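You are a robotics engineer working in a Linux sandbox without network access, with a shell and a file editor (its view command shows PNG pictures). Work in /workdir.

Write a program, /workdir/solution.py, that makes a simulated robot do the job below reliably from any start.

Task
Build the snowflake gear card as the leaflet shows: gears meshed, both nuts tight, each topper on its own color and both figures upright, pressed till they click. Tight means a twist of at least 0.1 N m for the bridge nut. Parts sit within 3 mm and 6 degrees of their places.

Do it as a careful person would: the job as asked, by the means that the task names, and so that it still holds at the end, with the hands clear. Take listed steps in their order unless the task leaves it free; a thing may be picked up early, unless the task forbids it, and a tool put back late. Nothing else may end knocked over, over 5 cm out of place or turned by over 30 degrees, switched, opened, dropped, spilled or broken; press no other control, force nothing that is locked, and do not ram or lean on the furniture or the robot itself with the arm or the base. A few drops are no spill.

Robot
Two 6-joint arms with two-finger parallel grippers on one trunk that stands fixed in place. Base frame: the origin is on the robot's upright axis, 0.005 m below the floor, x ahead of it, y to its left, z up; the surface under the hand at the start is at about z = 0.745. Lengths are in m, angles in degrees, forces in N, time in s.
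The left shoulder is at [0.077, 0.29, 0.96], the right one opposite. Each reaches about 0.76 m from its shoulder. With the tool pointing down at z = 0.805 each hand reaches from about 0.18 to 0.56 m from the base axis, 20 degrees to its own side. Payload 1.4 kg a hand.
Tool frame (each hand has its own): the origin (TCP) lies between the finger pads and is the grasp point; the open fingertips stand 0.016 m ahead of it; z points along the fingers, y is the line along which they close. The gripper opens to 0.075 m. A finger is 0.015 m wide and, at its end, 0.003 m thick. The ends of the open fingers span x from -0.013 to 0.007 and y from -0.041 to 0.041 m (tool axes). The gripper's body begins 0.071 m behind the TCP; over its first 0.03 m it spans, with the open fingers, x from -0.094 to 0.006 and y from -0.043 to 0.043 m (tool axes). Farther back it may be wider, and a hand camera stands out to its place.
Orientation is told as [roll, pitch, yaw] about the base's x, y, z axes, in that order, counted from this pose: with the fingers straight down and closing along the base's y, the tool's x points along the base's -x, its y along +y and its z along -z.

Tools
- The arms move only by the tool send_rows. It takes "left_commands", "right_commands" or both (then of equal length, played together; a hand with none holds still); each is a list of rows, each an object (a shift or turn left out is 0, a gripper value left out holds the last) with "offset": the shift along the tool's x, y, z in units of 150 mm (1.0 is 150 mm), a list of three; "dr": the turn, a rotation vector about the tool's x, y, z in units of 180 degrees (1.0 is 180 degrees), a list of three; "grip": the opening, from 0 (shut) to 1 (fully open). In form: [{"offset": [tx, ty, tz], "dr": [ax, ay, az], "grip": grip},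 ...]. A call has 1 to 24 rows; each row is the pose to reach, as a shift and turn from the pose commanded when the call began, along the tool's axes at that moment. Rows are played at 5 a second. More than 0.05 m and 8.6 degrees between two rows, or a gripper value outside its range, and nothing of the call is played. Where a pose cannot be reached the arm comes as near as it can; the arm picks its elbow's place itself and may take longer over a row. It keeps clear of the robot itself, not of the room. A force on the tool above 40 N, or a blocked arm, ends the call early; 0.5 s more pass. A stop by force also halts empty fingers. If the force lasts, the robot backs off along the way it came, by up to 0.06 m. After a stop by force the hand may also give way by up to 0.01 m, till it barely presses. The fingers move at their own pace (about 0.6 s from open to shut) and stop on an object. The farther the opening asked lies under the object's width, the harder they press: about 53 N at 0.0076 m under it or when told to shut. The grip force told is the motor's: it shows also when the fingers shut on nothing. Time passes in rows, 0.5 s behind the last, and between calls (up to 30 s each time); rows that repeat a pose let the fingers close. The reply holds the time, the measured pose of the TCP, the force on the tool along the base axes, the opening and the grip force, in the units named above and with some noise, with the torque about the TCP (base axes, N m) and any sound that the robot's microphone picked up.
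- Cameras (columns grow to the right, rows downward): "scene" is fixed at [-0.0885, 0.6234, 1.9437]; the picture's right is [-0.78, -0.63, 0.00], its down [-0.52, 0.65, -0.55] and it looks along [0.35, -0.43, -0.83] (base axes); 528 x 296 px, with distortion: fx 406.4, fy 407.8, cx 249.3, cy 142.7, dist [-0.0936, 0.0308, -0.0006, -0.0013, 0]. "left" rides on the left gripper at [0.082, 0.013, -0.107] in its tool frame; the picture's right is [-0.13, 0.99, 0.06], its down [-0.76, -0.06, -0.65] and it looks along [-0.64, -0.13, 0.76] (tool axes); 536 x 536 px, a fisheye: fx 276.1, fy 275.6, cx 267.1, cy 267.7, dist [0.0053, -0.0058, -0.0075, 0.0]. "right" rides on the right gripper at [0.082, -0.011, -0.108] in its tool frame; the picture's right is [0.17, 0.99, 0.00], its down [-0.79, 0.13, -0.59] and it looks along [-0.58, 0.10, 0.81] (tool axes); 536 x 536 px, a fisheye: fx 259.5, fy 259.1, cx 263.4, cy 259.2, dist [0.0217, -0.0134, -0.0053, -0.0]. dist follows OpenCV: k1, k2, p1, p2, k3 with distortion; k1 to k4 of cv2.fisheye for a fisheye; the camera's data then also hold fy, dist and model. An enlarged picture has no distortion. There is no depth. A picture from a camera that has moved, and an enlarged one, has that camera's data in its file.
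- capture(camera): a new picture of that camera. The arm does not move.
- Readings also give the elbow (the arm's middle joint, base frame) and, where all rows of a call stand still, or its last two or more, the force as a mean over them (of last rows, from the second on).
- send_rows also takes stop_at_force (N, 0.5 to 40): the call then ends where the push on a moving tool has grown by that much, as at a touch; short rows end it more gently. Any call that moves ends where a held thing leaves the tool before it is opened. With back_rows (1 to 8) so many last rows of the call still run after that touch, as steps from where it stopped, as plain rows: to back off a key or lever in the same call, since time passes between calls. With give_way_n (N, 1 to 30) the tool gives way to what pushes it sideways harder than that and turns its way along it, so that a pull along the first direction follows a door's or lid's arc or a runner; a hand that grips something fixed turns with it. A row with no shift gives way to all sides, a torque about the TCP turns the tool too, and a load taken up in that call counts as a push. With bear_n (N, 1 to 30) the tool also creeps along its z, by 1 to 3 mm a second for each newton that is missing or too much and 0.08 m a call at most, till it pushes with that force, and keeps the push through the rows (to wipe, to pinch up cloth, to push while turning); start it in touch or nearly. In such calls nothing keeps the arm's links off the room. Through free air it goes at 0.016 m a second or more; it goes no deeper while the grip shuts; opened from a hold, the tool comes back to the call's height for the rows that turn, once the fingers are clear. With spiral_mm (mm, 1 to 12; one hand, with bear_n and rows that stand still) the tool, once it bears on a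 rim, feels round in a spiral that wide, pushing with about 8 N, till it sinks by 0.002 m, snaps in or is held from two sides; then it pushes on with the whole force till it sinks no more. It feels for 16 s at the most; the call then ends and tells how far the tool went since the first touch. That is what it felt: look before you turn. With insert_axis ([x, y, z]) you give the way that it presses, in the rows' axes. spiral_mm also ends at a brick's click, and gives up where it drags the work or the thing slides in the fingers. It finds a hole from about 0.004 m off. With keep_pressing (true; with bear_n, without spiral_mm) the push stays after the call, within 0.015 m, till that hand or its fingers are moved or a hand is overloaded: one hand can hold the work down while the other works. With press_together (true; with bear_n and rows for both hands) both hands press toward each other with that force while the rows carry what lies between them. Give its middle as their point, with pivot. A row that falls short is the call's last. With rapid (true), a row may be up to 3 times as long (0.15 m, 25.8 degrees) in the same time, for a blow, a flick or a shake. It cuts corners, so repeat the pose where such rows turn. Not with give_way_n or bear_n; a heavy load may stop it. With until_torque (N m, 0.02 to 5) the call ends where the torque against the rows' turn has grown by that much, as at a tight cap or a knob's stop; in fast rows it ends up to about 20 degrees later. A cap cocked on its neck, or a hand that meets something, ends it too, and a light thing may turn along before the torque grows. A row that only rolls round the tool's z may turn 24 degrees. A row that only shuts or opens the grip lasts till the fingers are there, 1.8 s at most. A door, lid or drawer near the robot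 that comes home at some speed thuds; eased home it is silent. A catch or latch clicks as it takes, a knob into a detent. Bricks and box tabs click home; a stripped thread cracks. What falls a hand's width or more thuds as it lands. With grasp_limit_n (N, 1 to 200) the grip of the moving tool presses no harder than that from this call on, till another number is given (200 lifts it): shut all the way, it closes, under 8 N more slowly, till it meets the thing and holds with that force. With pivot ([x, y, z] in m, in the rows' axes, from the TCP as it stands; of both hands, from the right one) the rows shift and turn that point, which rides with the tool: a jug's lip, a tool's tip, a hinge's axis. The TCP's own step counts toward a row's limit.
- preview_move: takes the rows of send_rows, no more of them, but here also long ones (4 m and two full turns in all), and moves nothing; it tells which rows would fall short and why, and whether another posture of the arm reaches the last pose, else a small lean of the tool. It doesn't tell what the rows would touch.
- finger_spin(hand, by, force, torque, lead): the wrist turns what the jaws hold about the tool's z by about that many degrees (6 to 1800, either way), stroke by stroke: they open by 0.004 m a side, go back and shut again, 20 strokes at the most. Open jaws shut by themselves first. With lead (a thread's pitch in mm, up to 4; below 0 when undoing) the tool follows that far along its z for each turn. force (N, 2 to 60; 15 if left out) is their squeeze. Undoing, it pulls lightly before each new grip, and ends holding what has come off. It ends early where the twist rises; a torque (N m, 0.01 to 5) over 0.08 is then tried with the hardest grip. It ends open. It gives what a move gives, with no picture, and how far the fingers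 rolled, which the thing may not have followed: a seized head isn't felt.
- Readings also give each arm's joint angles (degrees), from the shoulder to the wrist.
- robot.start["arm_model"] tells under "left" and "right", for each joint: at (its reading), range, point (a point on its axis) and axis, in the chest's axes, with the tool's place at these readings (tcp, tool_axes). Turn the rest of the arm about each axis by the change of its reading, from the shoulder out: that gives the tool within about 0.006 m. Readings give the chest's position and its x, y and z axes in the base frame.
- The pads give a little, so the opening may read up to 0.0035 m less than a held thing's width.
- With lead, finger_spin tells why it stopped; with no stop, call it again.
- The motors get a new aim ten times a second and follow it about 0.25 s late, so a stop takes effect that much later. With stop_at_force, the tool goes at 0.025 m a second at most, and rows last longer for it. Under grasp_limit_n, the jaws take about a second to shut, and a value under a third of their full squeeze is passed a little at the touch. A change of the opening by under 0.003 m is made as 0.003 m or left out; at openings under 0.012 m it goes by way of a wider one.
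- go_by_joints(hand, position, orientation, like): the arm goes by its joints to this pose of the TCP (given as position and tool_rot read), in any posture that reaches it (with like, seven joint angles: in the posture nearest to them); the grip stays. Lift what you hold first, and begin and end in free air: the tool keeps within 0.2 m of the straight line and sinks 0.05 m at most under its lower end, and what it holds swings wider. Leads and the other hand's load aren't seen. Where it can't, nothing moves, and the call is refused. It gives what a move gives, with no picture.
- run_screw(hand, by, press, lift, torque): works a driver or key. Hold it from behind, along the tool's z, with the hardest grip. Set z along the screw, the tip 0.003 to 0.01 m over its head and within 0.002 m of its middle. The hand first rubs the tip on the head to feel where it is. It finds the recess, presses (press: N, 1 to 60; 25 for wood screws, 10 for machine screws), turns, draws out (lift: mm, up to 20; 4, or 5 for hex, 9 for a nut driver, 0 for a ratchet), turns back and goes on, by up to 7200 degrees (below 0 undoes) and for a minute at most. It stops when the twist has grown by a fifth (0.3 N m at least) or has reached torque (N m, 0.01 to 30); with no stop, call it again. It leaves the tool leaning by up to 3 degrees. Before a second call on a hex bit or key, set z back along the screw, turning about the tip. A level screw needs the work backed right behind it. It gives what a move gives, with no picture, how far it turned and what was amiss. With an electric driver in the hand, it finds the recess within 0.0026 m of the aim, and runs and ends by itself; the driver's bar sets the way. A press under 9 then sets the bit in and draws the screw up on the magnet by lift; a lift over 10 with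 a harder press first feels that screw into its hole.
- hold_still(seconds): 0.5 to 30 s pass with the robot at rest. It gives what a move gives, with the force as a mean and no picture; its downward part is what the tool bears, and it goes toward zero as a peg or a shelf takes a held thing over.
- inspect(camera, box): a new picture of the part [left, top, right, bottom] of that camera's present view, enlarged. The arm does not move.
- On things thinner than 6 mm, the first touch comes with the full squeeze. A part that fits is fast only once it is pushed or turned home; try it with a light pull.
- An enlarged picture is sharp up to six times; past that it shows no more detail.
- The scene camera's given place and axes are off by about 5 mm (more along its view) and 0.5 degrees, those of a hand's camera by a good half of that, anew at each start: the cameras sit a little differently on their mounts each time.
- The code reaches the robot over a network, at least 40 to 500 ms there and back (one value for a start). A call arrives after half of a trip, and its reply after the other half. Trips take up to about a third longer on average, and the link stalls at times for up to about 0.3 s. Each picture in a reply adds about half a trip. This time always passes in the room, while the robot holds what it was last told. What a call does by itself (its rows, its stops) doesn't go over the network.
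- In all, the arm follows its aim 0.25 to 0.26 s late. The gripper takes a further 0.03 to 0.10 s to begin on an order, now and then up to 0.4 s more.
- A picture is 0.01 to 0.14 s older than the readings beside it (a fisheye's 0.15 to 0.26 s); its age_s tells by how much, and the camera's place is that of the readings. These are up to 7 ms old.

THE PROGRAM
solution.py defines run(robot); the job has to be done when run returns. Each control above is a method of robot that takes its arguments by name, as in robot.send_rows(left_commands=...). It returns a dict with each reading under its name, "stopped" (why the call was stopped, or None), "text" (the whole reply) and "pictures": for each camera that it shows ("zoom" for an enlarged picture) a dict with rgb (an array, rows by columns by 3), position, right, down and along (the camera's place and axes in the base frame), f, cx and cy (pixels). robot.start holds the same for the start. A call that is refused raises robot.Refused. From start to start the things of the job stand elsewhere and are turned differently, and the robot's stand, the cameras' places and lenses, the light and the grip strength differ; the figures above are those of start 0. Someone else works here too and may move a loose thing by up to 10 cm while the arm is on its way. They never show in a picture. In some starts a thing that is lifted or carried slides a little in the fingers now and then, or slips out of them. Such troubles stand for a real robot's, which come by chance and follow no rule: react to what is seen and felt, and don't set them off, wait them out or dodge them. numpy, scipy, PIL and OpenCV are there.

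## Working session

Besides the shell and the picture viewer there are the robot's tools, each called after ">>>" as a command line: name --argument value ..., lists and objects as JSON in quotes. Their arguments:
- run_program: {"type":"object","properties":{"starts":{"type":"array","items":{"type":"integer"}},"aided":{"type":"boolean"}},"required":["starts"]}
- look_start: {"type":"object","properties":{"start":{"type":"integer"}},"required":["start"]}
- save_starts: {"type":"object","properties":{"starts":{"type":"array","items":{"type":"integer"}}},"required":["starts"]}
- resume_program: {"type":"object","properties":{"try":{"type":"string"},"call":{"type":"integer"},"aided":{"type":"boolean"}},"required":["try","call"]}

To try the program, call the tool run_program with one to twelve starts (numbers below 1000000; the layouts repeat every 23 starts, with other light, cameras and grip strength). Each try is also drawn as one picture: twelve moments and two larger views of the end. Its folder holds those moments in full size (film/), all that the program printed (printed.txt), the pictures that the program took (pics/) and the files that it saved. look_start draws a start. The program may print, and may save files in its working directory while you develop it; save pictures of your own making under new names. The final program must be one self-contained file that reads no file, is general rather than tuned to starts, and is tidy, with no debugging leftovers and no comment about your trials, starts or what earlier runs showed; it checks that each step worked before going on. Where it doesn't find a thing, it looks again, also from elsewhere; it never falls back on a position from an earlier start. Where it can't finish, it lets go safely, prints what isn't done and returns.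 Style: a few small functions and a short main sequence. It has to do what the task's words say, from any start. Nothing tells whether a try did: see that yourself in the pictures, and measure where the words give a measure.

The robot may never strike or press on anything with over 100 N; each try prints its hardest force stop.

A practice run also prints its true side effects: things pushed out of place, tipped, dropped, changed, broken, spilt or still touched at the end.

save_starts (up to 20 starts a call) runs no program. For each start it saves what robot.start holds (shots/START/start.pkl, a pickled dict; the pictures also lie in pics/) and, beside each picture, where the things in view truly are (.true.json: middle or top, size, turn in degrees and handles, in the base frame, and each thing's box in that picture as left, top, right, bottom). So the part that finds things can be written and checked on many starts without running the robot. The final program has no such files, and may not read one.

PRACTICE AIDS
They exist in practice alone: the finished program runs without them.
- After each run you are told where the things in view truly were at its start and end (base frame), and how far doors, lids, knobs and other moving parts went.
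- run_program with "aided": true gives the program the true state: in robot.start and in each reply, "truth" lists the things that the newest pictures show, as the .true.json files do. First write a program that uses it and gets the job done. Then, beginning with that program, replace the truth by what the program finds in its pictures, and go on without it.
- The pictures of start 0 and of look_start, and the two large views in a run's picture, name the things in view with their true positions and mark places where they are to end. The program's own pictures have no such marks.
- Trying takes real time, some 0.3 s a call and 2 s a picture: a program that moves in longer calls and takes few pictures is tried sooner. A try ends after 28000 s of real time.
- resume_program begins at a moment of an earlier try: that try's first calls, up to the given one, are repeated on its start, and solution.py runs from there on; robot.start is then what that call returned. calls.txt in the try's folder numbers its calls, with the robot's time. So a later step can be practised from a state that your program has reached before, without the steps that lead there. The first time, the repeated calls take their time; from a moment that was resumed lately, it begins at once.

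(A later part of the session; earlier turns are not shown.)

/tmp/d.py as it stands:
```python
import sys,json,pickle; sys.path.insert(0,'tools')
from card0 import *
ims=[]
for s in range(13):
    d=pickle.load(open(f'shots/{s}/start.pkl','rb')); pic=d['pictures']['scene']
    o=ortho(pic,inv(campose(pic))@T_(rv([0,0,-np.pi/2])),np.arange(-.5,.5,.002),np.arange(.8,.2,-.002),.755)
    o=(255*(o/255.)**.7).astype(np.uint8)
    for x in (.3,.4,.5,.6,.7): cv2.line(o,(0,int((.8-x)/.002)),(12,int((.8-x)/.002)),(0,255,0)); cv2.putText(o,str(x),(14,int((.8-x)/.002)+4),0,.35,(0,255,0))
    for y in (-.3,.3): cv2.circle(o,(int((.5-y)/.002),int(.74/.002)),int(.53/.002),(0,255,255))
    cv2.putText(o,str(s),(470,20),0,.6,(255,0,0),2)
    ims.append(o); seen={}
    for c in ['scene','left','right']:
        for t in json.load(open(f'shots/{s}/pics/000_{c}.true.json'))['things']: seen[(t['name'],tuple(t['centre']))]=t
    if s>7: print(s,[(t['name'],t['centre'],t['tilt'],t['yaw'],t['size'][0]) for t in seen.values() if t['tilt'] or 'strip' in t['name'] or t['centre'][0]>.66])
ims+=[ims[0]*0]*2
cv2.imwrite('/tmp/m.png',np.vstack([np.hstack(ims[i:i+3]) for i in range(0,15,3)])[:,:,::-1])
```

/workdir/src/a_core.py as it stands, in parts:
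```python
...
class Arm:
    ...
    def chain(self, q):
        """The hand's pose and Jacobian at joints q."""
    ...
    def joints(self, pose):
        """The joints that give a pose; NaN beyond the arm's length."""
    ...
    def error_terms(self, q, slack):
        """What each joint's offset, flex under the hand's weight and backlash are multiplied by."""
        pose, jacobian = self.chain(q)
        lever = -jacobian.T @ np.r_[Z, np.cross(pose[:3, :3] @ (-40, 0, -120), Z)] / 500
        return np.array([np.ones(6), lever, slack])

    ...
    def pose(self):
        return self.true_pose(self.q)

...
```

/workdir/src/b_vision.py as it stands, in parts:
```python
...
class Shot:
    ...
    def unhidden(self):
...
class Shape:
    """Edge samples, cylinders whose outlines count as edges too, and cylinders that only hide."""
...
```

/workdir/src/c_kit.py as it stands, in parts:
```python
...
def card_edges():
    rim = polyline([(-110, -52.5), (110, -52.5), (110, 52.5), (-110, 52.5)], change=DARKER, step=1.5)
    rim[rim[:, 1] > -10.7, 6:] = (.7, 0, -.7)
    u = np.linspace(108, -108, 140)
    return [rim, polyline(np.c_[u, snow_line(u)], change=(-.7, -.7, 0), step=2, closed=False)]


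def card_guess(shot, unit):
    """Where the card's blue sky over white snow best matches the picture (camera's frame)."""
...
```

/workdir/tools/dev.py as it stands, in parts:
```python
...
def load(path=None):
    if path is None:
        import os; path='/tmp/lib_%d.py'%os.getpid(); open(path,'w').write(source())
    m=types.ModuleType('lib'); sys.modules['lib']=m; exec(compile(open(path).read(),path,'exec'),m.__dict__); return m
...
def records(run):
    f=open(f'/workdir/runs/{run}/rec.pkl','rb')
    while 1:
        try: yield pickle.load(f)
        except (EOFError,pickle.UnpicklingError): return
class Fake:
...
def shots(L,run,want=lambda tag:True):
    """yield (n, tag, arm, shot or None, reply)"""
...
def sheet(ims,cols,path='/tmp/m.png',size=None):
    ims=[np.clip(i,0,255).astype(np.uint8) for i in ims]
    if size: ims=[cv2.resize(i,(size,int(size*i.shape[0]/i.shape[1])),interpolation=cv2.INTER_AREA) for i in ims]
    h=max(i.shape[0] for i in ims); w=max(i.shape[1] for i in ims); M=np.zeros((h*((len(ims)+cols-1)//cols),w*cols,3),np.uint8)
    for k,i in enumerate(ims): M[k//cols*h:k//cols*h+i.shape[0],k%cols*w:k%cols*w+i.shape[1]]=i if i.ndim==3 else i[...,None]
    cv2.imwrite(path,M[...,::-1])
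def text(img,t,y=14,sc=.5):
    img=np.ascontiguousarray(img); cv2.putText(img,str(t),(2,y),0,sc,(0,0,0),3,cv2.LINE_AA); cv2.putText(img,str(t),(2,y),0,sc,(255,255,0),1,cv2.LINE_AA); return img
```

```bash
cd /workdir && cut -c1-150 runs/011_start0/log.txt | head -40; python3 - <<'E'
import sys; sys.path.insert(0,'tools')
from dev import *
L=load(); ims=[];names=set()
for n,tag,a,s,r in shots(L,'011_start0',lambda t:t[0]!='fine'):
    if a.name=='left': ims.append(text(s.rgb*(0.6+0.4*s.unhidden()[...,None]).astype(np.float32)//1,'') .astype(np.uint8))
    names|={t['name'] for t in r.get('truth',[])}
print(names); sheet(ims,6,size=330)
E
```

```text
12|17 left 0.9820143884892086 [478.56  66.64 759.75]
14|20 0 0.9963898916967509 [483.29  62.03 757.7 ]
16|22 1 0.9739336492890995 [482.92  55.16 757.51]
18|26 2 0.9941860465116279 [477.01  65.3  760.99]
20|29 3 0.987012987012987 [485.52  68.07 755.6 ]
22|32 4 0.9641255605381166 [482.42  61.29 755.42]
26|35 5 0.9873737373737373 [480.49  62.05 758.33]
28|37 6 0.9858156028368794 [483.71  66.24 756.32]
30|42 7 0.9941291585127201 [488.77  70.39 759.61]
33|50 8 0.9905482041587902 [480.89  59.08 760.86]
35|54 9 0.9910071942446043 [482.87  58.64 753.24]
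42|60 touch 0.9705263157894737 [-53.12 -50.16  12.16]
85|98 right 0.9814126394052045 [480.72  69.87 771.02]
87|100 0 0.9579158316633266 [482.74  63.98 767.37]
89|103 1 0.9337349397590361 [480.96  71.89 767.57]
91|106 2 0.9982547993019197 [485.9   70.84 772.08]
93|110 3 0.98 [490.83  62.98 765.06]
95|113 4 0.9783653846153846 [485.63  65.69 766.65]
99|115 5 0.9824120603015075 [485.36  69.76 768.88]
101|118 6 0.9379310344827586 [492.09  65.8  767.76]
103|123 7 0.944015444015444 [493.52  67.22 769.85]
106|130 8 0.9873873873873874 [481.75  74.68 771.79]
108|135 9 0.9489981785063752 [481.77  65.19 767.06]
115|141 touch 0.8781609195402299 [ 54.84 -46.81  14.17]
{'blue gear', 'white bridge strip', 'teal gear', 'pink snowflake topper', 'red gear', 'steel spacer', 'green snowflake topper', 'teal snowflake topper', 'bridge nut', 'green gear', 'yellow snowflake topper', 'red snowflake topper', 'pink gear', 'blue snowflake topper', 'yellow gear'}
```

View /tmp/m.png

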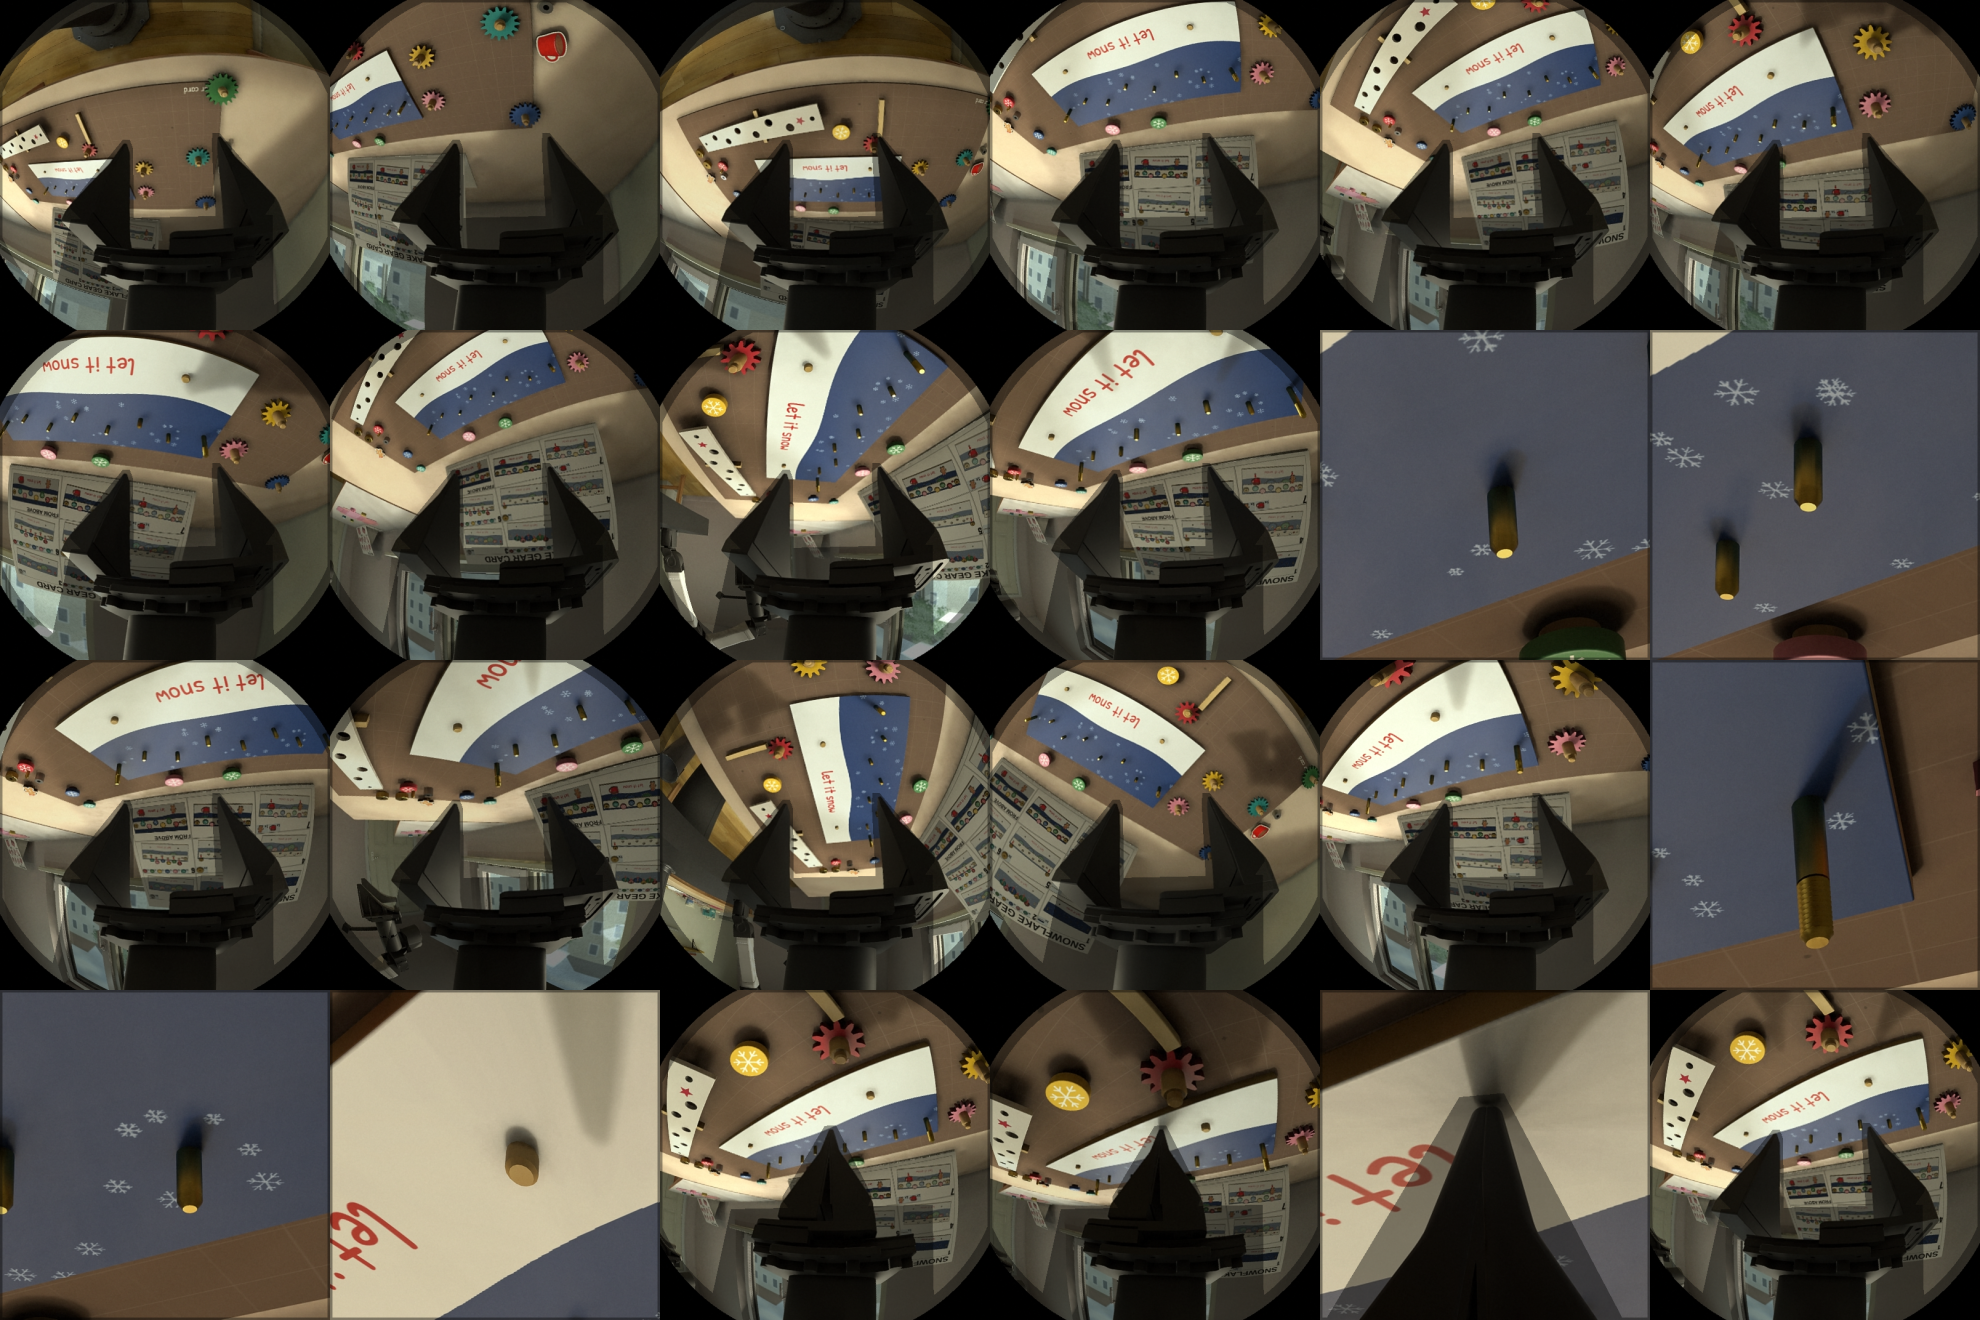

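>>> run_program --starts '[1,2,3,4,6,7,8,10,11]' --aided true

```text
start 1: the program ran to its end; ended at 195 s after 149 calls; force stops 0; side effects: none; picture: runs/012_start1/film.png
truly, at the start (base frame, m): red gear middle [0.262, 0.05, 0.755], turned 82.0 degrees; green gear middle [0.579, 0.308, 0.755], turned -68.0 degrees; yellow gear middle [0.309, 0.191, 0.755], turned 65.0 degrees; blue gear middle [0.514, 0.27, 0.755], turned 107.0 degrees; pink gear middle [0.58, 0.258, 0.755], turned -64.0 degrees; teal gear middle [0.434, 0.311, 0.755], turned 51.0 degrees; steel spacer middle [0.349, 0.264, 0.749], turned -113.0 degrees; steel spacer middle [0.351, -0.206, 0.749], turned -90.0 degrees; white bridge strip middle [0.259, -0.193, 0.745], turned 92.0 degrees; red snowflake topper middle [0.486, -0.2, 0.754], turned 57.0 degrees; green snowflake topper middle [0.57, -0.128, 0.748], turned -74.0 degrees; yellow snowflake topper middle [0.572, -0.28, 0.748], turned -95.0 degrees; blue snowflake topper middle [0.524, -0.281, 0.748], turned 17.0 degrees; pink snowflake topper middle [0.463, -0.308, 0.748], turned -158.0 degrees; teal snowflake topper middle [0.586, -0.214, 0.748], turned 51.0 degrees; bridge nut middle [0.323, 0.023, 0.749], turned 77.0 degrees
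truly, at the end (base frame, m): red gear middle [0.262, 0.05, 0.755], turned 82.0 degrees; green gear middle [0.579, 0.308, 0.755], turned -68.0 degrees; yellow gear middle [0.309, 0.191, 0.755], turned 65.0 degrees; blue gear middle [0.514, 0.27, 0.755], turned 107.0 degrees; pink gear middle [0.58, 0.258, 0.755], turned -64.0 degrees; teal gear middle [0.434, 0.311, 0.755], turned 51.0 degrees; steel spacer middle [0.349, 0.264, 0.749], turned -113.0 degrees; steel spacer middle [0.351, -0.206, 0.749], turned -90.0 degrees; white bridge strip middle [0.259, -0.193, 0.745], turned 92.0 degrees; red snowflake topper middle [0.486, -0.2, 0.754], turned 57.0 degrees; green snowflake topper middle [0.57, -0.128, 0.748], turned -74.0 degrees; yellow snowflake topper middle [0.572, -0.28, 0.748], turned -95.0 degrees; blue snowflake topper middle [0.524, -0.281, 0.748], turned 17.0 degrees; pink snowflake topper middle [0.463, -0.308, 0.748], turned -158.0 degrees; teal snowflake topper middle [0.586, -0.214, 0.748], turned 51.0 degrees; bridge nut middle [0.323, 0.023, 0.749], turned 77.0 degrees

start 2: the program ran to its end; ended at 177 s after 150 calls; force stops 0; side effects: none; picture: runs/012_start2/film.png
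truly, at the start (base frame, m): red gear middle [0.451, 0.15, 0.765], turned 33.0 degrees; green gear middle [0.508, 0.347, 0.763], turned -106.0 degrees; yellow gear middle [0.417, 0.29, 0.765], turned 10.0 degrees; blue gear middle [0.516, 0.213, 0.765], turned 125.0 degrees; pink gear middle [0.601, 0.3, 0.765], turned 154.0 degrees; teal gear middle [0.315, 0.268, 0.765], turned -15.0 degrees; steel spacer middle [0.367, 0.053, 0.759], turned -89.0 degrees; steel spacer middle [0.534, -0.296, 0.759], turned -133.0 degrees; white bridge strip middle [0.4, -0.203, 0.762], turned -89.0 degrees; red snowflake topper middle [0.556, -0.185, 0.764], turned 156.0 degrees; green snowflake topper middle [0.635, 0.021, 0.759], turned -118.0 degrees; yellow snowflake topper middle [0.647, -0.249, 0.759], turned -79.0 degrees; blue snowflake topper middle [0.699, -0.308, 0.753], turned 167.0 degrees; pink snowflake topper middle [0.371, -0.366, 0.759], turned 170.0 degrees; teal snowflake topper middle [0.637, -0.297, 0.759], turned -137.0 degrees; bridge nut middle [0.561, -0.336, 0.759], turned -58.0 degrees
truly, at the end (base frame, m): red gear middle [0.451, 0.15, 0.765], turned 33.0 degrees; green gear middle [0.508, 0.347, 0.763], turned -106.0 degrees; yellow gear middle [0.417, 0.29, 0.765], turned 10.0 degrees; blue gear middle [0.516, 0.213, 0.765], turned 125.0 degrees; pink gear middle [0.601, 0.3, 0.765], turned 154.0 degrees; teal gear middle [0.315, 0.268, 0.765], turned -15.0 degrees; steel spacer middle [0.367, 0.053, 0.759], turned -89.0 degrees; steel spacer middle [0.534, -0.296, 0.759], turned -133.0 degrees; white bridge strip middle [0.4, -0.203, 0.762], turned -89.0 degrees; red snowflake topper middle [0.556, -0.185, 0.764], turned 156.0 degrees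; green snowflake topper middle [0.635, 0.021, 0.759], turned -118.0 degrees; yellow snowflake topper middle [0.647, -0.249, 0.759], turned -79.0 degrees; blue snowflake topper middle [0.699, -0.308, 0.753], turned 167.0 degrees; pink snowflake topper middle [0.371, -0.366, 0.759], turned 170.0 degrees; teal snowflake topper middle [0.637, -0.297, 0.759], turned -137.0 degrees; bridge nut middle [0.561, -0.336, 0.759], turned -58.0 degrees

start 3: the program ran to its end; ended at 213 s after 150 calls; force stops 0; side effects: none; picture: runs/012_start3/film.png
truly, at the start (base frame, m): red gear middle [0.441, 0.217, 0.759], turned 9.0 degrees; green gear middle [0.496, 0.302, 0.759], turned -83.0 degrees; yellow gear middle [0.324, 0.017, 0.757], turned -87.0 degrees; blue gear middle [0.591, 0.303, 0.759], turned 26.0 degrees; pink gear middle [0.624, 0.189, 0.759], turned -70.0 degrees; teal gear middle [0.406, 0.319, 0.759], turned -58.0 degrees; steel spacer middle [0.337, 0.309, 0.752], turned -34.0 degrees; steel spacer middle [0.428, -0.272, 0.752], turned -27.0 degrees; white bridge strip middle [0.389, -0.011, 0.757], turned 98.0 degrees; red snowflake topper middle [0.451, -0.039, 0.758], turned -167.0 degrees; green snowflake topper middle [0.681, -0.095, 0.752], turned -160.0 degrees; yellow snowflake topper middle [0.579, -0.219, 0.752], turned 108.0 degrees; blue snowflake topper middle [0.368, -0.246, 0.752], turned -149.0 degrees; pink snowflake topper middle [0.607, -0.297, 0.752], turned 57.0 degrees; teal snowflake topper middle [0.724, -0.289, 0.746], turned -173.0 degrees; bridge nut middle [0.473, -0.319, 0.752], turned -171.0 degrees
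truly, at the end (base frame, m): red gear middle [0.441, 0.217, 0.759], turned 9.0 degrees; green gear middle [0.496, 0.302, 0.759], turned -83.0 degrees; yellow gear middle [0.324, 0.017, 0.757], turned -87.0 degrees; blue gear middle [0.591, 0.303, 0.759], turned 26.0 degrees; pink gear middle [0.624, 0.189, 0.759], turned -70.0 degrees; teal gear middle [0.406, 0.319, 0.759], turned -58.0 degrees; steel spacer middle [0.337, 0.309, 0.752], turned -34.0 degrees; steel spacer middle [0.428, -0.272, 0.752], turned -27.0 degrees; white bridge strip middle [0.389, -0.011, 0.757], turned 98.0 degrees; red snowflake topper middle [0.451, -0.039, 0.758], turned -167.0 degrees; green snowflake topper middle [0.681, -0.095, 0.752], turned -160.0 degrees; yellow snowflake topper middle [0.579, -0.219, 0.752], turned 108.0 degrees; blue snowflake topper middle [0.368, -0.246, 0.752], turned -149.0 degrees; pink snowflake topper middle [0.607, -0.297, 0.752], turned 57.0 degrees; teal snowflake topper middle [0.724, -0.289, 0.746], turned -173.0 degrees; bridge nut middle [0.473, -0.319, 0.752], turned -171.0 degrees

start 4: the program ran to its end; ended at 187 s after 150 calls; force stops 0; side effects: none; picture: runs/012_start4/film.png
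truly, at the start (base frame, m): red gear middle [0.311, 0.322, 0.759], turned 178.0 degrees; green gear middle [0.368, 0.354, 0.757], turned -163.0 degrees; yellow gear middle [0.486, 0.318, 0.759], turned 68.0 degrees; blue gear middle [0.566, 0.219, 0.759], turned 60.0 degrees; pink gear middle [0.724, 0.319, 0.753], turned 169.0 degrees; teal gear middle [0.438, 0.342, 0.758], turned 175.0 degrees; steel spacer middle [0.446, 0.247, 0.753], turned -89.0 degrees; steel spacer middle [0.371, -0.367, 0.747], turned -122.0 degrees; white bridge strip middle [0.343, -0.003, 0.759], turned 71.0 degrees; red snowflake topper middle [0.451, -0.274, 0.758], turned 42.0 degrees; green snowflake topper middle [0.378, -0.28, 0.753], turned 11.0 degrees; yellow snowflake topper middle [0.684, -0.226, 0.747], turned 178.0 degrees; blue snowflake topper middle [0.587, -0.304, 0.753], turned -74.0 degrees; pink snowflake topper middle [0.595, -0.222, 0.753], turned 89.0 degrees; teal snowflake topper middle [0.536, -0.314, 0.753], turned -139.0 degrees; bridge nut middle [0.471, -0.186, 0.753], turned -29.0 degrees
truly, at the end (base frame, m): red gear middle [0.311, 0.322, 0.759], turned 178.0 degrees; green gear middle [0.368, 0.354, 0.757], turned -163.0 degrees; yellow gear middle [0.486, 0.318, 0.759], turned 68.0 degrees; blue gear middle [0.566, 0.219, 0.759], turned 60.0 degrees; pink gear middle [0.724, 0.319, 0.753], turned 169.0 degrees; teal gear middle [0.438, 0.342, 0.758], turned 175.0 degrees; steel spacer middle [0.446, 0.247, 0.753], turned -89.0 degrees; steel spacer middle [0.371, -0.367, 0.747], turned -122.0 degrees; white bridge strip middle [0.343, -0.003, 0.759], turned 71.0 degrees; red snowflake topper middle [0.451, -0.274, 0.758], turned 42.0 degrees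; green snowflake topper middle [0.378, -0.28, 0.753], turned 11.0 degrees; yellow snowflake topper middle [0.684, -0.226, 0.747], turned 178.0 degrees; blue snowflake topper middle [0.587, -0.304, 0.753], turned -74.0 degrees; pink snowflake topper middle [0.595, -0.222, 0.753], turned 89.0 degrees; teal snowflake topper middle [0.536, -0.314, 0.753], turned -139.0 degrees; bridge nut middle [0.471, -0.186, 0.753], turned -29.0 degrees

start 6: the program ran to its end; ended at 171 s after 150 calls; force stops 0; side effects: none; picture: runs/012_start6/film.png
truly, at the start (base frame, m): red gear middle [0.349, -0.061, 0.764], turned 148.0 degrees; green gear middle [0.325, 0.248, 0.764], turned -174.0 degrees; yellow gear middle [0.394, 0.265, 0.764], turned 58.0 degrees; blue gear middle [0.587, 0.323, 0.764], turned -179.0 degrees; pink gear middle [0.629, 0.209, 0.764], turned 42.0 degrees; teal gear middle [0.495, 0.336, 0.764], turned 149.0 degrees; steel spacer middle [0.332, 0.316, 0.757], turned -89.0 degrees; steel spacer middle [0.54, -0.342, 0.755], turned 99.0 degrees; white bridge strip middle [0.398, 0.009, 0.763], turned -79.0 degrees; red snowflake topper middle [0.338, -0.119, 0.757], turned 25.0 degrees; green snowflake topper middle [0.635, 0.109, 0.757], turned 144.0 degrees; yellow snowflake topper middle [0.61, -0.192, 0.757], turned 81.0 degrees; blue snowflake topper middle [0.369, -0.269, 0.757], turned 155.0 degrees; pink snowflake topper middle [0.641, -0.228, 0.757], turned -150.0 degrees; teal snowflake topper middle [0.65, -0.128, 0.757], turned -160.0 degrees; bridge nut middle [0.344, -0.197, 0.753], turned -166.0 degrees
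truly, at the end (base frame, m): red gear middle [0.349, -0.061, 0.764], turned 148.0 degrees; green gear middle [0.325, 0.248, 0.764], turned -174.0 degrees; yellow gear middle [0.394, 0.265, 0.764], turned 58.0 degrees; blue gear middle [0.587, 0.323, 0.764], turned -179.0 degrees; pink gear middle [0.629, 0.209, 0.764], turned 42.0 degrees; teal gear middle [0.495, 0.336, 0.764], turned 149.0 degrees; steel spacer middle [0.332, 0.316, 0.757], turned -89.0 degrees; steel spacer middle [0.54, -0.342, 0.755], turned 99.0 degrees; white bridge strip middle [0.398, 0.009, 0.763], turned -79.0 degrees; red snowflake topper middle [0.338, -0.119, 0.757], turned 25.0 degrees; green snowflake topper middle [0.635, 0.109, 0.757], turned 144.0 degrees; yellow snowflake topper middle [0.61, -0.192, 0.757], turned 81.0 degrees; blue snowflake topper middle [0.369, -0.269, 0.757], turned 155.0 degrees; pink snowflake topper middle [0.641, -0.228, 0.757], turned -150.0 degrees; teal snowflake topper middle [0.65, -0.128, 0.757], turned -160.0 degrees; bridge nut middle [0.344, -0.197, 0.753], turned -166.0 degrees

start 7: the program ran to its end; ended at 168 s after 149 calls; force stops 0; side effects: none; picture: runs/012_start7/film.png
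truly, at the start (base frame, m): red gear middle [0.616, 0.434, 0.761], turned 149.0 degrees; green gear middle [0.436, 0.25, 0.763], turned 4.0 degrees; yellow gear middle [0.311, 0.091, 0.763], turned -174.0 degrees; blue gear middle [0.703, 0.369, 0.758], turned 138.0 degrees; pink gear middle [0.514, 0.278, 0.763], turned -72.0 degrees; teal gear middle [0.484, 0.383, 0.763], turned 116.0 degrees; steel spacer middle [0.287, 0.417, 0.751], turned -123.0 degrees; steel spacer middle [0.302, -0.166, 0.757], turned -147.0 degrees; white bridge strip middle [0.402, -0.228, 0.761], turned -3.0 degrees; red snowflake topper middle [0.384, 0.047, 0.762], turned -33.0 degrees; green snowflake topper middle [0.592, -0.085, 0.757], turned 31.0 degrees; yellow snowflake topper middle [0.343, -0.114, 0.757], turned 76.0 degrees; blue snowflake topper middle [0.528, -0.276, 0.757], turned 141.0 degrees; pink snowflake topper middle [0.58, -0.173, 0.757], turned 62.0 degrees; teal snowflake topper middle [0.605, 0.033, 0.757], turned 137.0 degrees; bridge nut middle [0.396, 0.097, 0.757], turned 139.0 degrees
truly, at the end (base frame, m): red gear middle [0.616, 0.434, 0.761], turned 149.0 degrees; green gear middle [0.436, 0.25, 0.763], turned 4.0 degrees; yellow gear middle [0.311, 0.091, 0.763], turned -174.0 degrees; blue gear middle [0.703, 0.369, 0.758], turned 138.0 degrees; pink gear middle [0.514, 0.278, 0.763], turned -72.0 degrees; teal gear middle [0.484, 0.383, 0.763], turned 116.0 degrees; steel spacer middle [0.287, 0.417, 0.751], turned -123.0 degrees; steel spacer middle [0.302, -0.166, 0.757], turned -147.0 degrees; white bridge strip middle [0.402, -0.228, 0.761], turned -3.0 degrees; red snowflake topper middle [0.384, 0.047, 0.762], turned -33.0 degrees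; green snowflake topper middle [0.592, -0.085, 0.757], turned 31.0 degrees; yellow snowflake topper middle [0.343, -0.114, 0.757], turned 76.0 degrees; blue snowflake topper middle [0.528, -0.276, 0.757], turned 141.0 degrees; pink snowflake topper middle [0.58, -0.173, 0.757], turned 62.0 degrees; teal snowflake topper middle [0.605, 0.033, 0.757], turned 137.0 degrees; bridge nut middle [0.396, 0.097, 0.757], turned 139.0 degrees

start 8: the program ran to its end; ended at 196 s after 149 calls; force stops 0; side effects: none; picture: runs/012_start8/film.png
truly, at the start (base frame, m): red gear middle [0.226, 0.255, 0.752], turned -58.0 degrees; green gear middle [0.353, 0.274, 0.752], turned 83.0 degrees; yellow gear middle [0.455, 0.394, 0.752], turned -125.0 degrees; blue gear middle [0.507, 0.325, 0.752], turned -72.0 degrees; pink gear middle [0.484, 0.251, 0.752], turned 30.0 degrees; teal gear middle [0.214, 0.142, 0.752], turned -83.0 degrees; steel spacer middle [0.41, 0.331, 0.746], turned 52.0 degrees; steel spacer middle [0.309, -0.014, 0.746], turned -92.0 degrees; white bridge strip middle [0.267, 0.063, 0.752], turned 89.0 degrees; red snowflake topper middle [0.317, 0.055, 0.751], turned 26.0 degrees; green snowflake topper middle [0.584, -0.211, 0.74], turned -121.0 degrees; yellow snowflake topper middle [0.512, -0.156, 0.746], turned -113.0 degrees; blue snowflake topper middle [0.504, -0.197, 0.746], turned 78.0 degrees; pink snowflake topper middle [0.332, -0.231, 0.746], turned -159.0 degrees; teal snowflake topper middle [0.491, -0.265, 0.746], turned -65.0 degrees; bridge nut middle [0.337, -0.174, 0.746], turned -126.0 degrees
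truly, at the end (base frame, m): red gear middle [0.226, 0.255, 0.752], turned -58.0 degrees; green gear middle [0.353, 0.274, 0.752], turned 83.0 degrees; yellow gear middle [0.455, 0.394, 0.752], turned -125.0 degrees; blue gear middle [0.507, 0.325, 0.752], turned -72.0 degrees; pink gear middle [0.484, 0.251, 0.752], turned 30.0 degrees; teal gear middle [0.214, 0.142, 0.752], turned -83.0 degrees; steel spacer middle [0.41, 0.331, 0.746], turned 52.0 degrees; steel spacer middle [0.309, -0.014, 0.746], turned -92.0 degrees; white bridge strip middle [0.268, 0.063, 0.752], turned 89.0 degrees; red snowflake topper middle [0.317, 0.055, 0.751], turned 26.0 degrees; green snowflake topper middle [0.584, -0.211, 0.74], turned -121.0 degrees; pink snowflake topper middle [0.332, -0.231, 0.746], turned -159.0 degrees; teal snowflake topper middle [0.491, -0.265, 0.746], turned -65.0 degrees; bridge nut middle [0.337, -0.174, 0.746], turned -126.0 degrees; bridge nut middle [0.239, -0.138, 0.746], turned -162.0 degrees; gingerbread figure middle [0.32, -0.283, 0.745], turned 132.0 degrees

start 10: the program ran to its end; ended at 188 s after 150 calls; force stops 0; side effects: none; picture: runs/012_start10/film.png
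truly, at the start (base frame, m): red gear middle [0.477, 0.322, 0.756], turned -9.0 degrees; green gear middle [0.595, 0.276, 0.756], turned 168.0 degrees; yellow gear middle [0.37, 0.044, 0.756], turned -7.0 degrees; blue gear middle [0.459, 0.165, 0.756], turned 69.0 degrees; pink gear middle [0.732, 0.261, 0.751], turned 18.0 degrees; teal gear middle [0.555, 0.165, 0.756], turned 22.0 degrees; steel spacer middle [0.467, 0.228, 0.75], turned 88.0 degrees; steel spacer middle [0.478, -0.219, 0.75], turned -168.0 degrees; white bridge strip middle [0.32, -0.055, 0.748], turned 88.0 degrees; red snowflake topper middle [0.426, -0.37, 0.755], turned -171.0 degrees; green snowflake topper middle [0.641, -0.151, 0.75], turned -8.0 degrees; yellow snowflake topper middle [0.656, 0.063, 0.75], turned 131.0 degrees; blue snowflake topper middle [0.59, -0.34, 0.75], turned 1.0 degrees; pink snowflake topper middle [0.34, -0.147, 0.748], turned 34.0 degrees; teal snowflake topper middle [0.635, -0.228, 0.75], turned -114.0 degrees; bridge nut middle [0.406, -0.162, 0.75], turned 46.0 degrees
truly, at the end (base frame, m): red gear middle [0.477, 0.322, 0.756], turned -9.0 degrees; green gear middle [0.595, 0.276, 0.756], turned 168.0 degrees; yellow gear middle [0.37, 0.044, 0.756], turned -7.0 degrees; blue gear middle [0.459, 0.165, 0.756], turned 69.0 degrees; pink gear middle [0.732, 0.261, 0.751], turned 18.0 degrees; teal gear middle [0.555, 0.165, 0.756], turned 22.0 degrees; steel spacer middle [0.467, 0.228, 0.75], turned 88.0 degrees; steel spacer middle [0.478, -0.219, 0.75], turned -168.0 degrees; white bridge strip middle [0.312, -0.055, 0.743], turned 84.0 degrees; red snowflake topper middle [0.426, -0.37, 0.755], turned -171.0 degrees; green snowflake topper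 middle [0.641, -0.151, 0.75], turned -8.0 degrees; yellow snowflake topper middle [0.656, 0.063, 0.75], turned 131.0 degrees; blue snowflake topper middle [0.59, -0.34, 0.75], turned 1.0 degrees; pink snowflake topper middle [0.34, -0.147, 0.748], turned 32.0 degrees; teal snowflake topper middle [0.635, -0.228, 0.75], turned -114.0 degrees; bridge nut middle [0.406, -0.162, 0.75], turned 46.0 degrees

start 11: the program ran to its end; ended at 202 s after 149 calls; force stops 0; side effects: none; picture: runs/012_start11/film.png
truly, at the start (base frame, m): red gear middle [0.444, 0.279, 0.767], turned -111.0 degrees; green gear middle [0.581, 0.319, 0.767], turned 105.0 degrees; yellow gear middle [0.321, 0.36, 0.767], turned 142.0 degrees; blue gear middle [0.452, 0.342, 0.767], turned 165.0 degrees; pink gear middle [0.519, 0.219, 0.767], turned 37.0 degrees; teal gear middle [0.364, 0.26, 0.767], turned -111.0 degrees; steel spacer middle [0.23, 0.223, 0.761], turned -177.0 degrees; steel spacer middle [0.185, -0.221, 0.761], turned -146.0 degrees; white bridge strip middle [0.219, -0.039, 0.767], turned 81.0 degrees; red snowflake topper middle [0.315, -0.03, 0.766], turned -19.0 degrees; green snowflake topper middle [0.348, -0.221, 0.761], turned -4.0 degrees; yellow snowflake topper middle [0.507, -0.201, 0.761], turned 120.0 degrees; blue snowflake topper middle [0.506, -0.248, 0.761], turned 56.0 degrees; pink snowflake topper middle [0.441, -0.275, 0.761], turned 16.0 degrees; teal snowflake topper middle [0.503, -0.082, 0.761], turned -19.0 degrees; bridge nut middle [0.457, -0.332, 0.755], turned 37.0 degrees
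truly, at the end (base frame, m): red gear middle [0.444, 0.279, 0.767], turned -111.0 degrees; green gear middle [0.581, 0.319, 0.767], turned 105.0 degrees; yellow gear middle [0.321, 0.36, 0.767], turned 142.0 degrees; blue gear middle [0.452, 0.342, 0.767], turned 165.0 degrees; pink gear middle [0.519, 0.219, 0.767], turned 37.0 degrees; teal gear middle [0.364, 0.26, 0.767], turned -111.0 degrees; steel spacer middle [0.23, 0.223, 0.761], turned -177.0 degrees; steel spacer middle [0.185, -0.221, 0.761], turned -146.0 degrees; white bridge strip middle [0.219, -0.039, 0.767], turned 81.0 degrees; red snowflake topper middle [0.315, -0.03, 0.766], turned -19.0 degrees; green snowflake topper middle [0.348, -0.221, 0.761], turned -4.0 degrees; yellow snowflake topper middle [0.507, -0.201, 0.761], turned 120.0 degrees; blue snowflake topper middle [0.507, -0.248, 0.761], turned 56.0 degrees; pink snowflake topper middle [0.441, -0.275, 0.761], turned 16.0 degrees; teal snowflake topper middle [0.504, -0.082, 0.761], turned -18.0 degrees; bridge nut middle [0.457, -0.332, 0.755], turned 37.0 degrees
```

```bash
cd /workdir && mv runs/011_start0 runs/012_start0 && rm -rf runs/012_*/pics runs/00[2-6]*/pics && grep -h -E "TEXT|REF" runs/012*/log.txt | cut -d' ' -f2- | sort | uniq -c | head; cat > /tmp/f.py <<'E'
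import sys; sys.path.insert(0,'/workdir/tools')
from dev import *
L=load(); inv=np.linalg.inv; card=L.Shape(L.card_edges()); O={}
for s in (0,1,2,3,4,6,7,8,10,11):
    run=f'012_start{s}'; st=next(records(run))[2]; k=[t['size'][0] for t in st['truth'] if 'strip' in t['name']][0]/.22
    S=list(shots(L,run)); o=[]
    for h in('left','right'):
        H=[x for x in S if x[2].name==h]; f=[x[3] for x in H if x[1][0]=='survey' and x[1][1]==4][0]
        C=f.pose@L.fit(f,card,L.card_guess(f,k),k,(24,16,12,8,4,2,2))[0]
        for n,tag,a,sh,r in H:
            if sh.bend is None: o.append(dict(o[-1],n=n,tag=tag,zoom=1)); continue
            T,sc=L.fit(sh,card,inv(sh.pose)@C,k,(24,16,12,8,4,2,2))
            if sc<.85: T,sc=max((T,sc),L.fit(sh,card,L.card_guess(sh,k),k,(24,16,12,8,4,2,2)),key=lambda f:f[1])
            if sc>.8 and tag[0]!='survey': C=sh.pose@T
            o.append(dict(n=n,tag=tag,h=h,T=T,sc=sc,q=sh.q,terms=sh.terms,zoom=0))
        print(s,h,round(k,3),[int(100*x['sc']) for x in o if x['h']==h and not x['zoom'] and x['tag'][0]!='fine'])
    O[s]=dict(k=k,o=o,start=st)
pickle.dump(O,open('/tmp/cal.pkl','wb'))
E
python3 /tmp/f.py
```

```text
0 left 1.345 [97, 100, 91, 99, 98, 99, 97, 99, 98, 96, 98, 98, 99, 99, 99, 98, 97, 98]
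0 right 1.345 [92, 100, 89, 97, 98, 95, 93, 99, 98, 97, 98, 93, 94, 98, 94, 89, 88, 97]
1 left 1.209 [82, 100, 80, 77, 73, 85, 79, 72, 91, 92, 82, 92, 86, 71, 78, 77, 77, 78]
1 right 1.209 [99, 97, 94, 99, 98, 99, 95, 99, 98, 96, 95, 99, 94, 98, 98, 93, 90, 95]
2 left 1.177 [97, 99, 98, 99, 99, 99, 91, 99, 99, 97, 98, 98, 99, 98, 98, 97, 95, 96]
2 right 1.177 [91, 96, 95, 91, 94, 97, 96, 97, 95, 78, 86, 96, 92, 96, 94, 86, 87, 86]
3 left 1.332 [88, 98, 88, 98, 98, 96, 92, 100, 98, 96, 96, 98, 97, 97, 97, 93, 92, 95]
3 right 1.332 [92, 98, 98, 95, 96, 95, 97, 99, 95, 96, 93, 96, 92, 98, 93, 87, 89, 88]
4 left 1.305 [98, 68, 99, 99, 99, 98, 97, 99, 98, 96, 94, 98, 99, 94, 98, 95, 90, 95]
4 right 1.305 [96, 99, 95, 98, 99, 98, 96, 99, 99, 97, 97, 96, 97, 98, 97, 91, 87, 96]
6 left 1.373 [98, 96, 97, 97, 98, 96, 90, 97, 98, 95, 98, 97, 98, 93, 95, 92, 90, 92]
6 right 1.373 [96, 99, 93, 98, 98, 98, 96, 99, 96, 97, 96, 97, 95, 98, 97, 95, 93, 98]
7 left 1.291 [90, 86, 93, 75, 74, 90, 89, 89, 93, 88, 91, 95, 93, 73, 86, 72, 70, 70]
7 right 1.291 [94, 99, 87, 91, 80, 90, 90, 95, 98, 97, 92, 92, 92, 89, 89, 80, 83, 86]
8 left 1.323 [99, 100, 97, 99, 98, 100, 95, 99, 99, 97, 98, 97, 99, 99, 98, 97, 96, 98]
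8 right 1.323 [87, 100, 85, 94, 92, 88, 89, 97, 96, 99, 94, 92, 96, 94, 87, 83, 87, 91]
10 left 1.241 [95, 99, 98, 99, 99, 94, 93, 98, 99, 96, 95, 98, 99, 91, 95, 93, 89, 95]
10 right 1.241 [84, 98, 100, 99, 99, 99, 97, 98, 99, 94, 97, 97, 99, 98, 99, 97, 91, 97]
11 left 1.223 [98, 100, 82, 99, 94, 98, 95, 99, 97, 95, 93, 98, 96, 89, 96, 92, 93, 90]
11 right 1.223 [99, 100, 94, 98, 98, 99, 98, 99, 95, 99, 97, 93, 96, 98, 98, 91, 95, 95]
```

```bash
cd /workdir && cat > /tmp/g.py <<'E'
import sys; sys.path.insert(0,'/workdir/tools')
from dev import *
L=load(); inv=np.linalg.inv; O=pickle.load(open('/tmp/cal.pkl','rb')); D=L.DEG
rows=[]
for s in O:
    for h in('left','right'):
        a=L.Arm(Fake(O[s]['start']),h); F=[x for x in O[s]['o'] if x['h']==h and x['tag'][0] in('up','fine')]
        P0=a.chain(F[0]['q'])[0]; C=P0@a.mount@F[0]['T']
        E=np.array([(a.joints(C@inv(x['T'])@inv(a.mount))-x['q'])/D for x in F]); Q=np.array([x['q'] for x in F])/D; SL=np.array([x['terms'][2] for x in F])
        want=np.array([x['tag'][1] for x in F[1:]])/D; got=np.diff(Q,axis=0); rows+=list(zip(want,got))
        b=[np.polyfit(SL[:,j],E[:,j],1)[0] for j in (0,3,4,5)]
        print(s,h,'std hidden',E.std(0),'lash',np.array(b))
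        if s==3 and h=='left':
            for w,g,e in zip(want,got,E[1:]): print('   ',w,g,e)
W=np.array([r[0] for r in rows]);G=np.array([r[1] for r in rows])
for j in range(6):
    m=W[:,j]!=0; e=(G-W)[m,j]*np.sign(W[m,j]); print(j,'overshoot',e.mean().round(3) if m.any() else 0,e.std().round(3) if m.any() else 0,'idle',G[~m,j].std().round(3))
M=[m for s in O for m in pickle.load(open(f'runs/012_start{s}/moves.pkl','rb')) if m[1][0] in('survey','cal','shut','park')]
for j in range(6):
    dq=np.array([m[4][j]-m[2][j] for m in M])/D; e=np.array([m[3][j]-m[4][j] for m in M])/D; lev=np.array([a.error_terms(m[4],np.zeros(6))[1][j] for m in M])
    for sg in(1,-1):
        for lo,hi in((1,6),(6,20),(20,200)):
            k=(dq*sg>lo)&(dq*sg<hi)
            if k.sum()>8: p=np.polyfit(lev[k],e[k],1); print(j,sg,lo,k.sum(),'lead %.2f sd %.2f'%(e[k].mean(),e[k].std()),p,(e[k]-np.polyval(p,lev[k])).std().round(2),'lev %.2f'%lev[k].mean())
E
python3 /tmp/g.py
```

```text
0 left std hidden [0.13 0.03 0.05 0.05 0.07 0.06] lash [-0.17  0.01 -0.09 -0.05]
0 right std hidden [0.14 0.06 0.14 0.13 0.08 0.05] lash [-0.19 -0.08 -0.04  0.02]
1 left std hidden [0.17 0.03 0.04 0.07 0.06 0.03] lash [-0.21 -0.07 -0.07 -0.03]
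1 right std hidden [0.12 0.05 0.14 0.12 0.1  0.03] lash [-0.18  0.01 -0.06 -0.04]
2 left std hidden [0.13 0.05 0.11 0.14 0.05 0.03] lash [-0.18  0.12 -0.08 -0.01]
2 right std hidden [0.13 0.03 0.08 0.09 0.12 0.05] lash [-0.19 -0.12 -0.1  -0.05]
3 left std hidden [0.11 0.05 0.06 0.08 0.06 0.04] lash [-0.17 -0.06 -0.08 -0.08]
    [-0.44  0.   -0.    0.    0.   -0.  ] [-0.61  0.    0.03  0.19 -0.07 -0.03] [ 0.04 -0.01  0.   -0.08  0.03 -0.05]
    [ 0.    0.    0.   -0.45 -0.59 -0.8 ] [-0.01  0.01  0.07 -0.26 -0.53 -0.72] [ 0.02  0.   -0.09  0.02  0.12  0.01]
    [-0.53  0.    0.   -0.    0.   -0.  ] [-0.58 -0.02 -0.06  0.28  0.03  0.  ] [ 0.04  0.06 -0.1  -0.06  0.06 -0.01]
    [-0.   -0.    0.    0.51 -0.25 -0.35] [ 0.09  0.05 -0.07  1.01 -0.51 -0.33] [-0.04  0.05  0.01 -0.25  0.13 -0.04]
    [-0.33 -0.   -0.   -0.    0.    0.  ] [-0.21  0.03 -0.   -0.05  0.01  0.03] [ 0.07  0.03 -0.02 -0.15  0.11 -0.07]
    [ 0.    0.    0.    0.39  0.02 -0.94] [ 0.19 -0.06  0.13  0.69  0.07 -0.9 ] [-0.17  0.13 -0.18 -0.13  0.08  0.03]
    [-0.61 -0.   -0.   -0.   -0.   -0.  ] [-0.57  0.03 -0.12  0.2  -0.03  0.03] [ 0.06  0.11 -0.11 -0.15  0.08 -0.01]
    [-0.    0.    0.   -0.35 -0.11 -0.06] [ 0.14 -0.02  0.05 -0.58 -0.34 -0.07] [-0.08  0.12 -0.12 -0.15  0.14 -0.02]
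    [-0.23  0.   -0.   -0.    0.   -0.  ] [-0.21 -0.01  0.02  0.4   0.07  0.04] [ 0.07  0.13 -0.12 -0.2   0.06 -0.08]
    [-0.    0.    0.    0.51  0.72 -0.02] [ 0.06  0.01 -0.03  0.71  0.97 -0.11] [ 0.    0.16 -0.16 -0.18 -0.01  0.03]
    [-0.18 -0.    0.    0.   -0.   -0.  ] [-0.23 -0.01  0.04 -0.04 -0.04  0.06] [ 0.06  0.14 -0.13 -0.23  0.05 -0.05]
    [ 0.   -0.   -0.   -1.34  0.23 -0.02] [ 0.03  0.02  0.   -1.61  0.38  0.03] [ 0.03  0.09 -0.2   0.   -0.11 -0.04]
    [ 0.3  0.   0.   0.  -0.  -0. ] [ 0.37  0.06 -0.12  0.14 -0.07 -0.01] [-0.27  0.01 -0.05 -0.13  0.03 -0.03]
    [ 0.   -0.   -0.    0.16 -0.51  0.02] [-0.03 -0.07  0.08  0.27 -0.72  0.03] [-0.22  0.09 -0.09 -0.21  0.13 -0.09]
3 right std hidden [0.12 0.04 0.08 0.07 0.06 0.03] lash [-0.17  0.02 -0.06 -0.03]
4 left std hidden [0.14 0.04 0.08 0.08 0.07 0.04] lash [-0.21 -0.01 -0.09 -0.03]
4 right std hidden [0.15 0.05 0.11 0.09 0.1  0.07] lash [-0.19  0.01 -0.1  -0.05]
6 left std hidden [0.12 0.03 0.05 0.06 0.06 0.05] lash [-0.17 -0.02 -0.06 -0.05]
6 right std hidden [0.11 0.05 0.1  0.15 0.07 0.14] lash [-0.21 -0.01 -0.03 -0.06]
7 left std hidden [0.12 0.04 0.06 0.1  0.07 0.03] lash [-0.14 -0.1  -0.08 -0.01]
7 right std hidden [0.15 0.05 0.19 0.28 0.21 0.05] lash [-0.21  0.07 -0.11 -0.04]
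8 left std hidden [0.12 0.03 0.03 0.06 0.07 0.04] lash [-0.17 -0.04 -0.08 -0.03]
8 right std hidden [0.17 0.04 0.07 0.13 0.08 0.06] lash [-0.24 -0.08 -0.07 -0.08]
10 left std hidden [0.13 0.04 0.09 0.07 0.06 0.04] lash [-0.2  -0.03 -0.05 -0.04]
10 right std hidden [0.09 0.05 0.11 0.09 0.05 0.04] lash [-0.18 -0.02 -0.05 -0.05]
11 left std hidden [0.09 0.03 0.05 0.07 0.07 0.03] lash [-0.18 -0.03 -0.07 -0.04]
11 right std hidden [0.12 0.03 0.04 0.04 0.05 0.02] lash [-0.18 -0.   -0.04 -0.01]
0 overshoot 0.049 0.092 idle 0.08
1 overshoot 0 0 idle 0.04
2 overshoot 0 0 idle 0.08
3 overshoot 0.114 0.231 idle 0.147
4 overshoot 0.101 0.149 idle 0.058
5 overshoot -0.019 0.126 idle 0.047
 ** On entry to DLASCL parameter number  4 had an illegal value
 ** On entry to DLASCL parameter number  4 had an illegal value
 ** On entry to DLASCL parameter number  4 had an illegal value
 ** On entry to DLASCL parameter number  4 had an illegal value
 ** On entry to DLASCL parameter number  5 had an illegal value
 ** On entry to DLASCL parameter number  4 had an illegal value
numpy/lib/_polynomial_impl.py:674: RuntimeWarning: invalid value encountered in divide
  lhs /= scale
Traceback (most recent call last):
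  File "/tmp/g.py", line 24, in <module>
    if k.sum()>8: p=np.polyfit(lev[k],e[k],1); print(j,sg,lo,k.sum(),'lead %.2f sd %.2f'%(e[k].mean(),e[k].std()),p,(e[k]-np.polyval(p,lev[k])).std().round(2),'lev %.2f'%lev[k].mean())
                    ~~~~~~~~~~^^^^^^^^^^^^^^^
numpy.linalg.LinAlgError: SVD did not converge in Linear Least Squares
```

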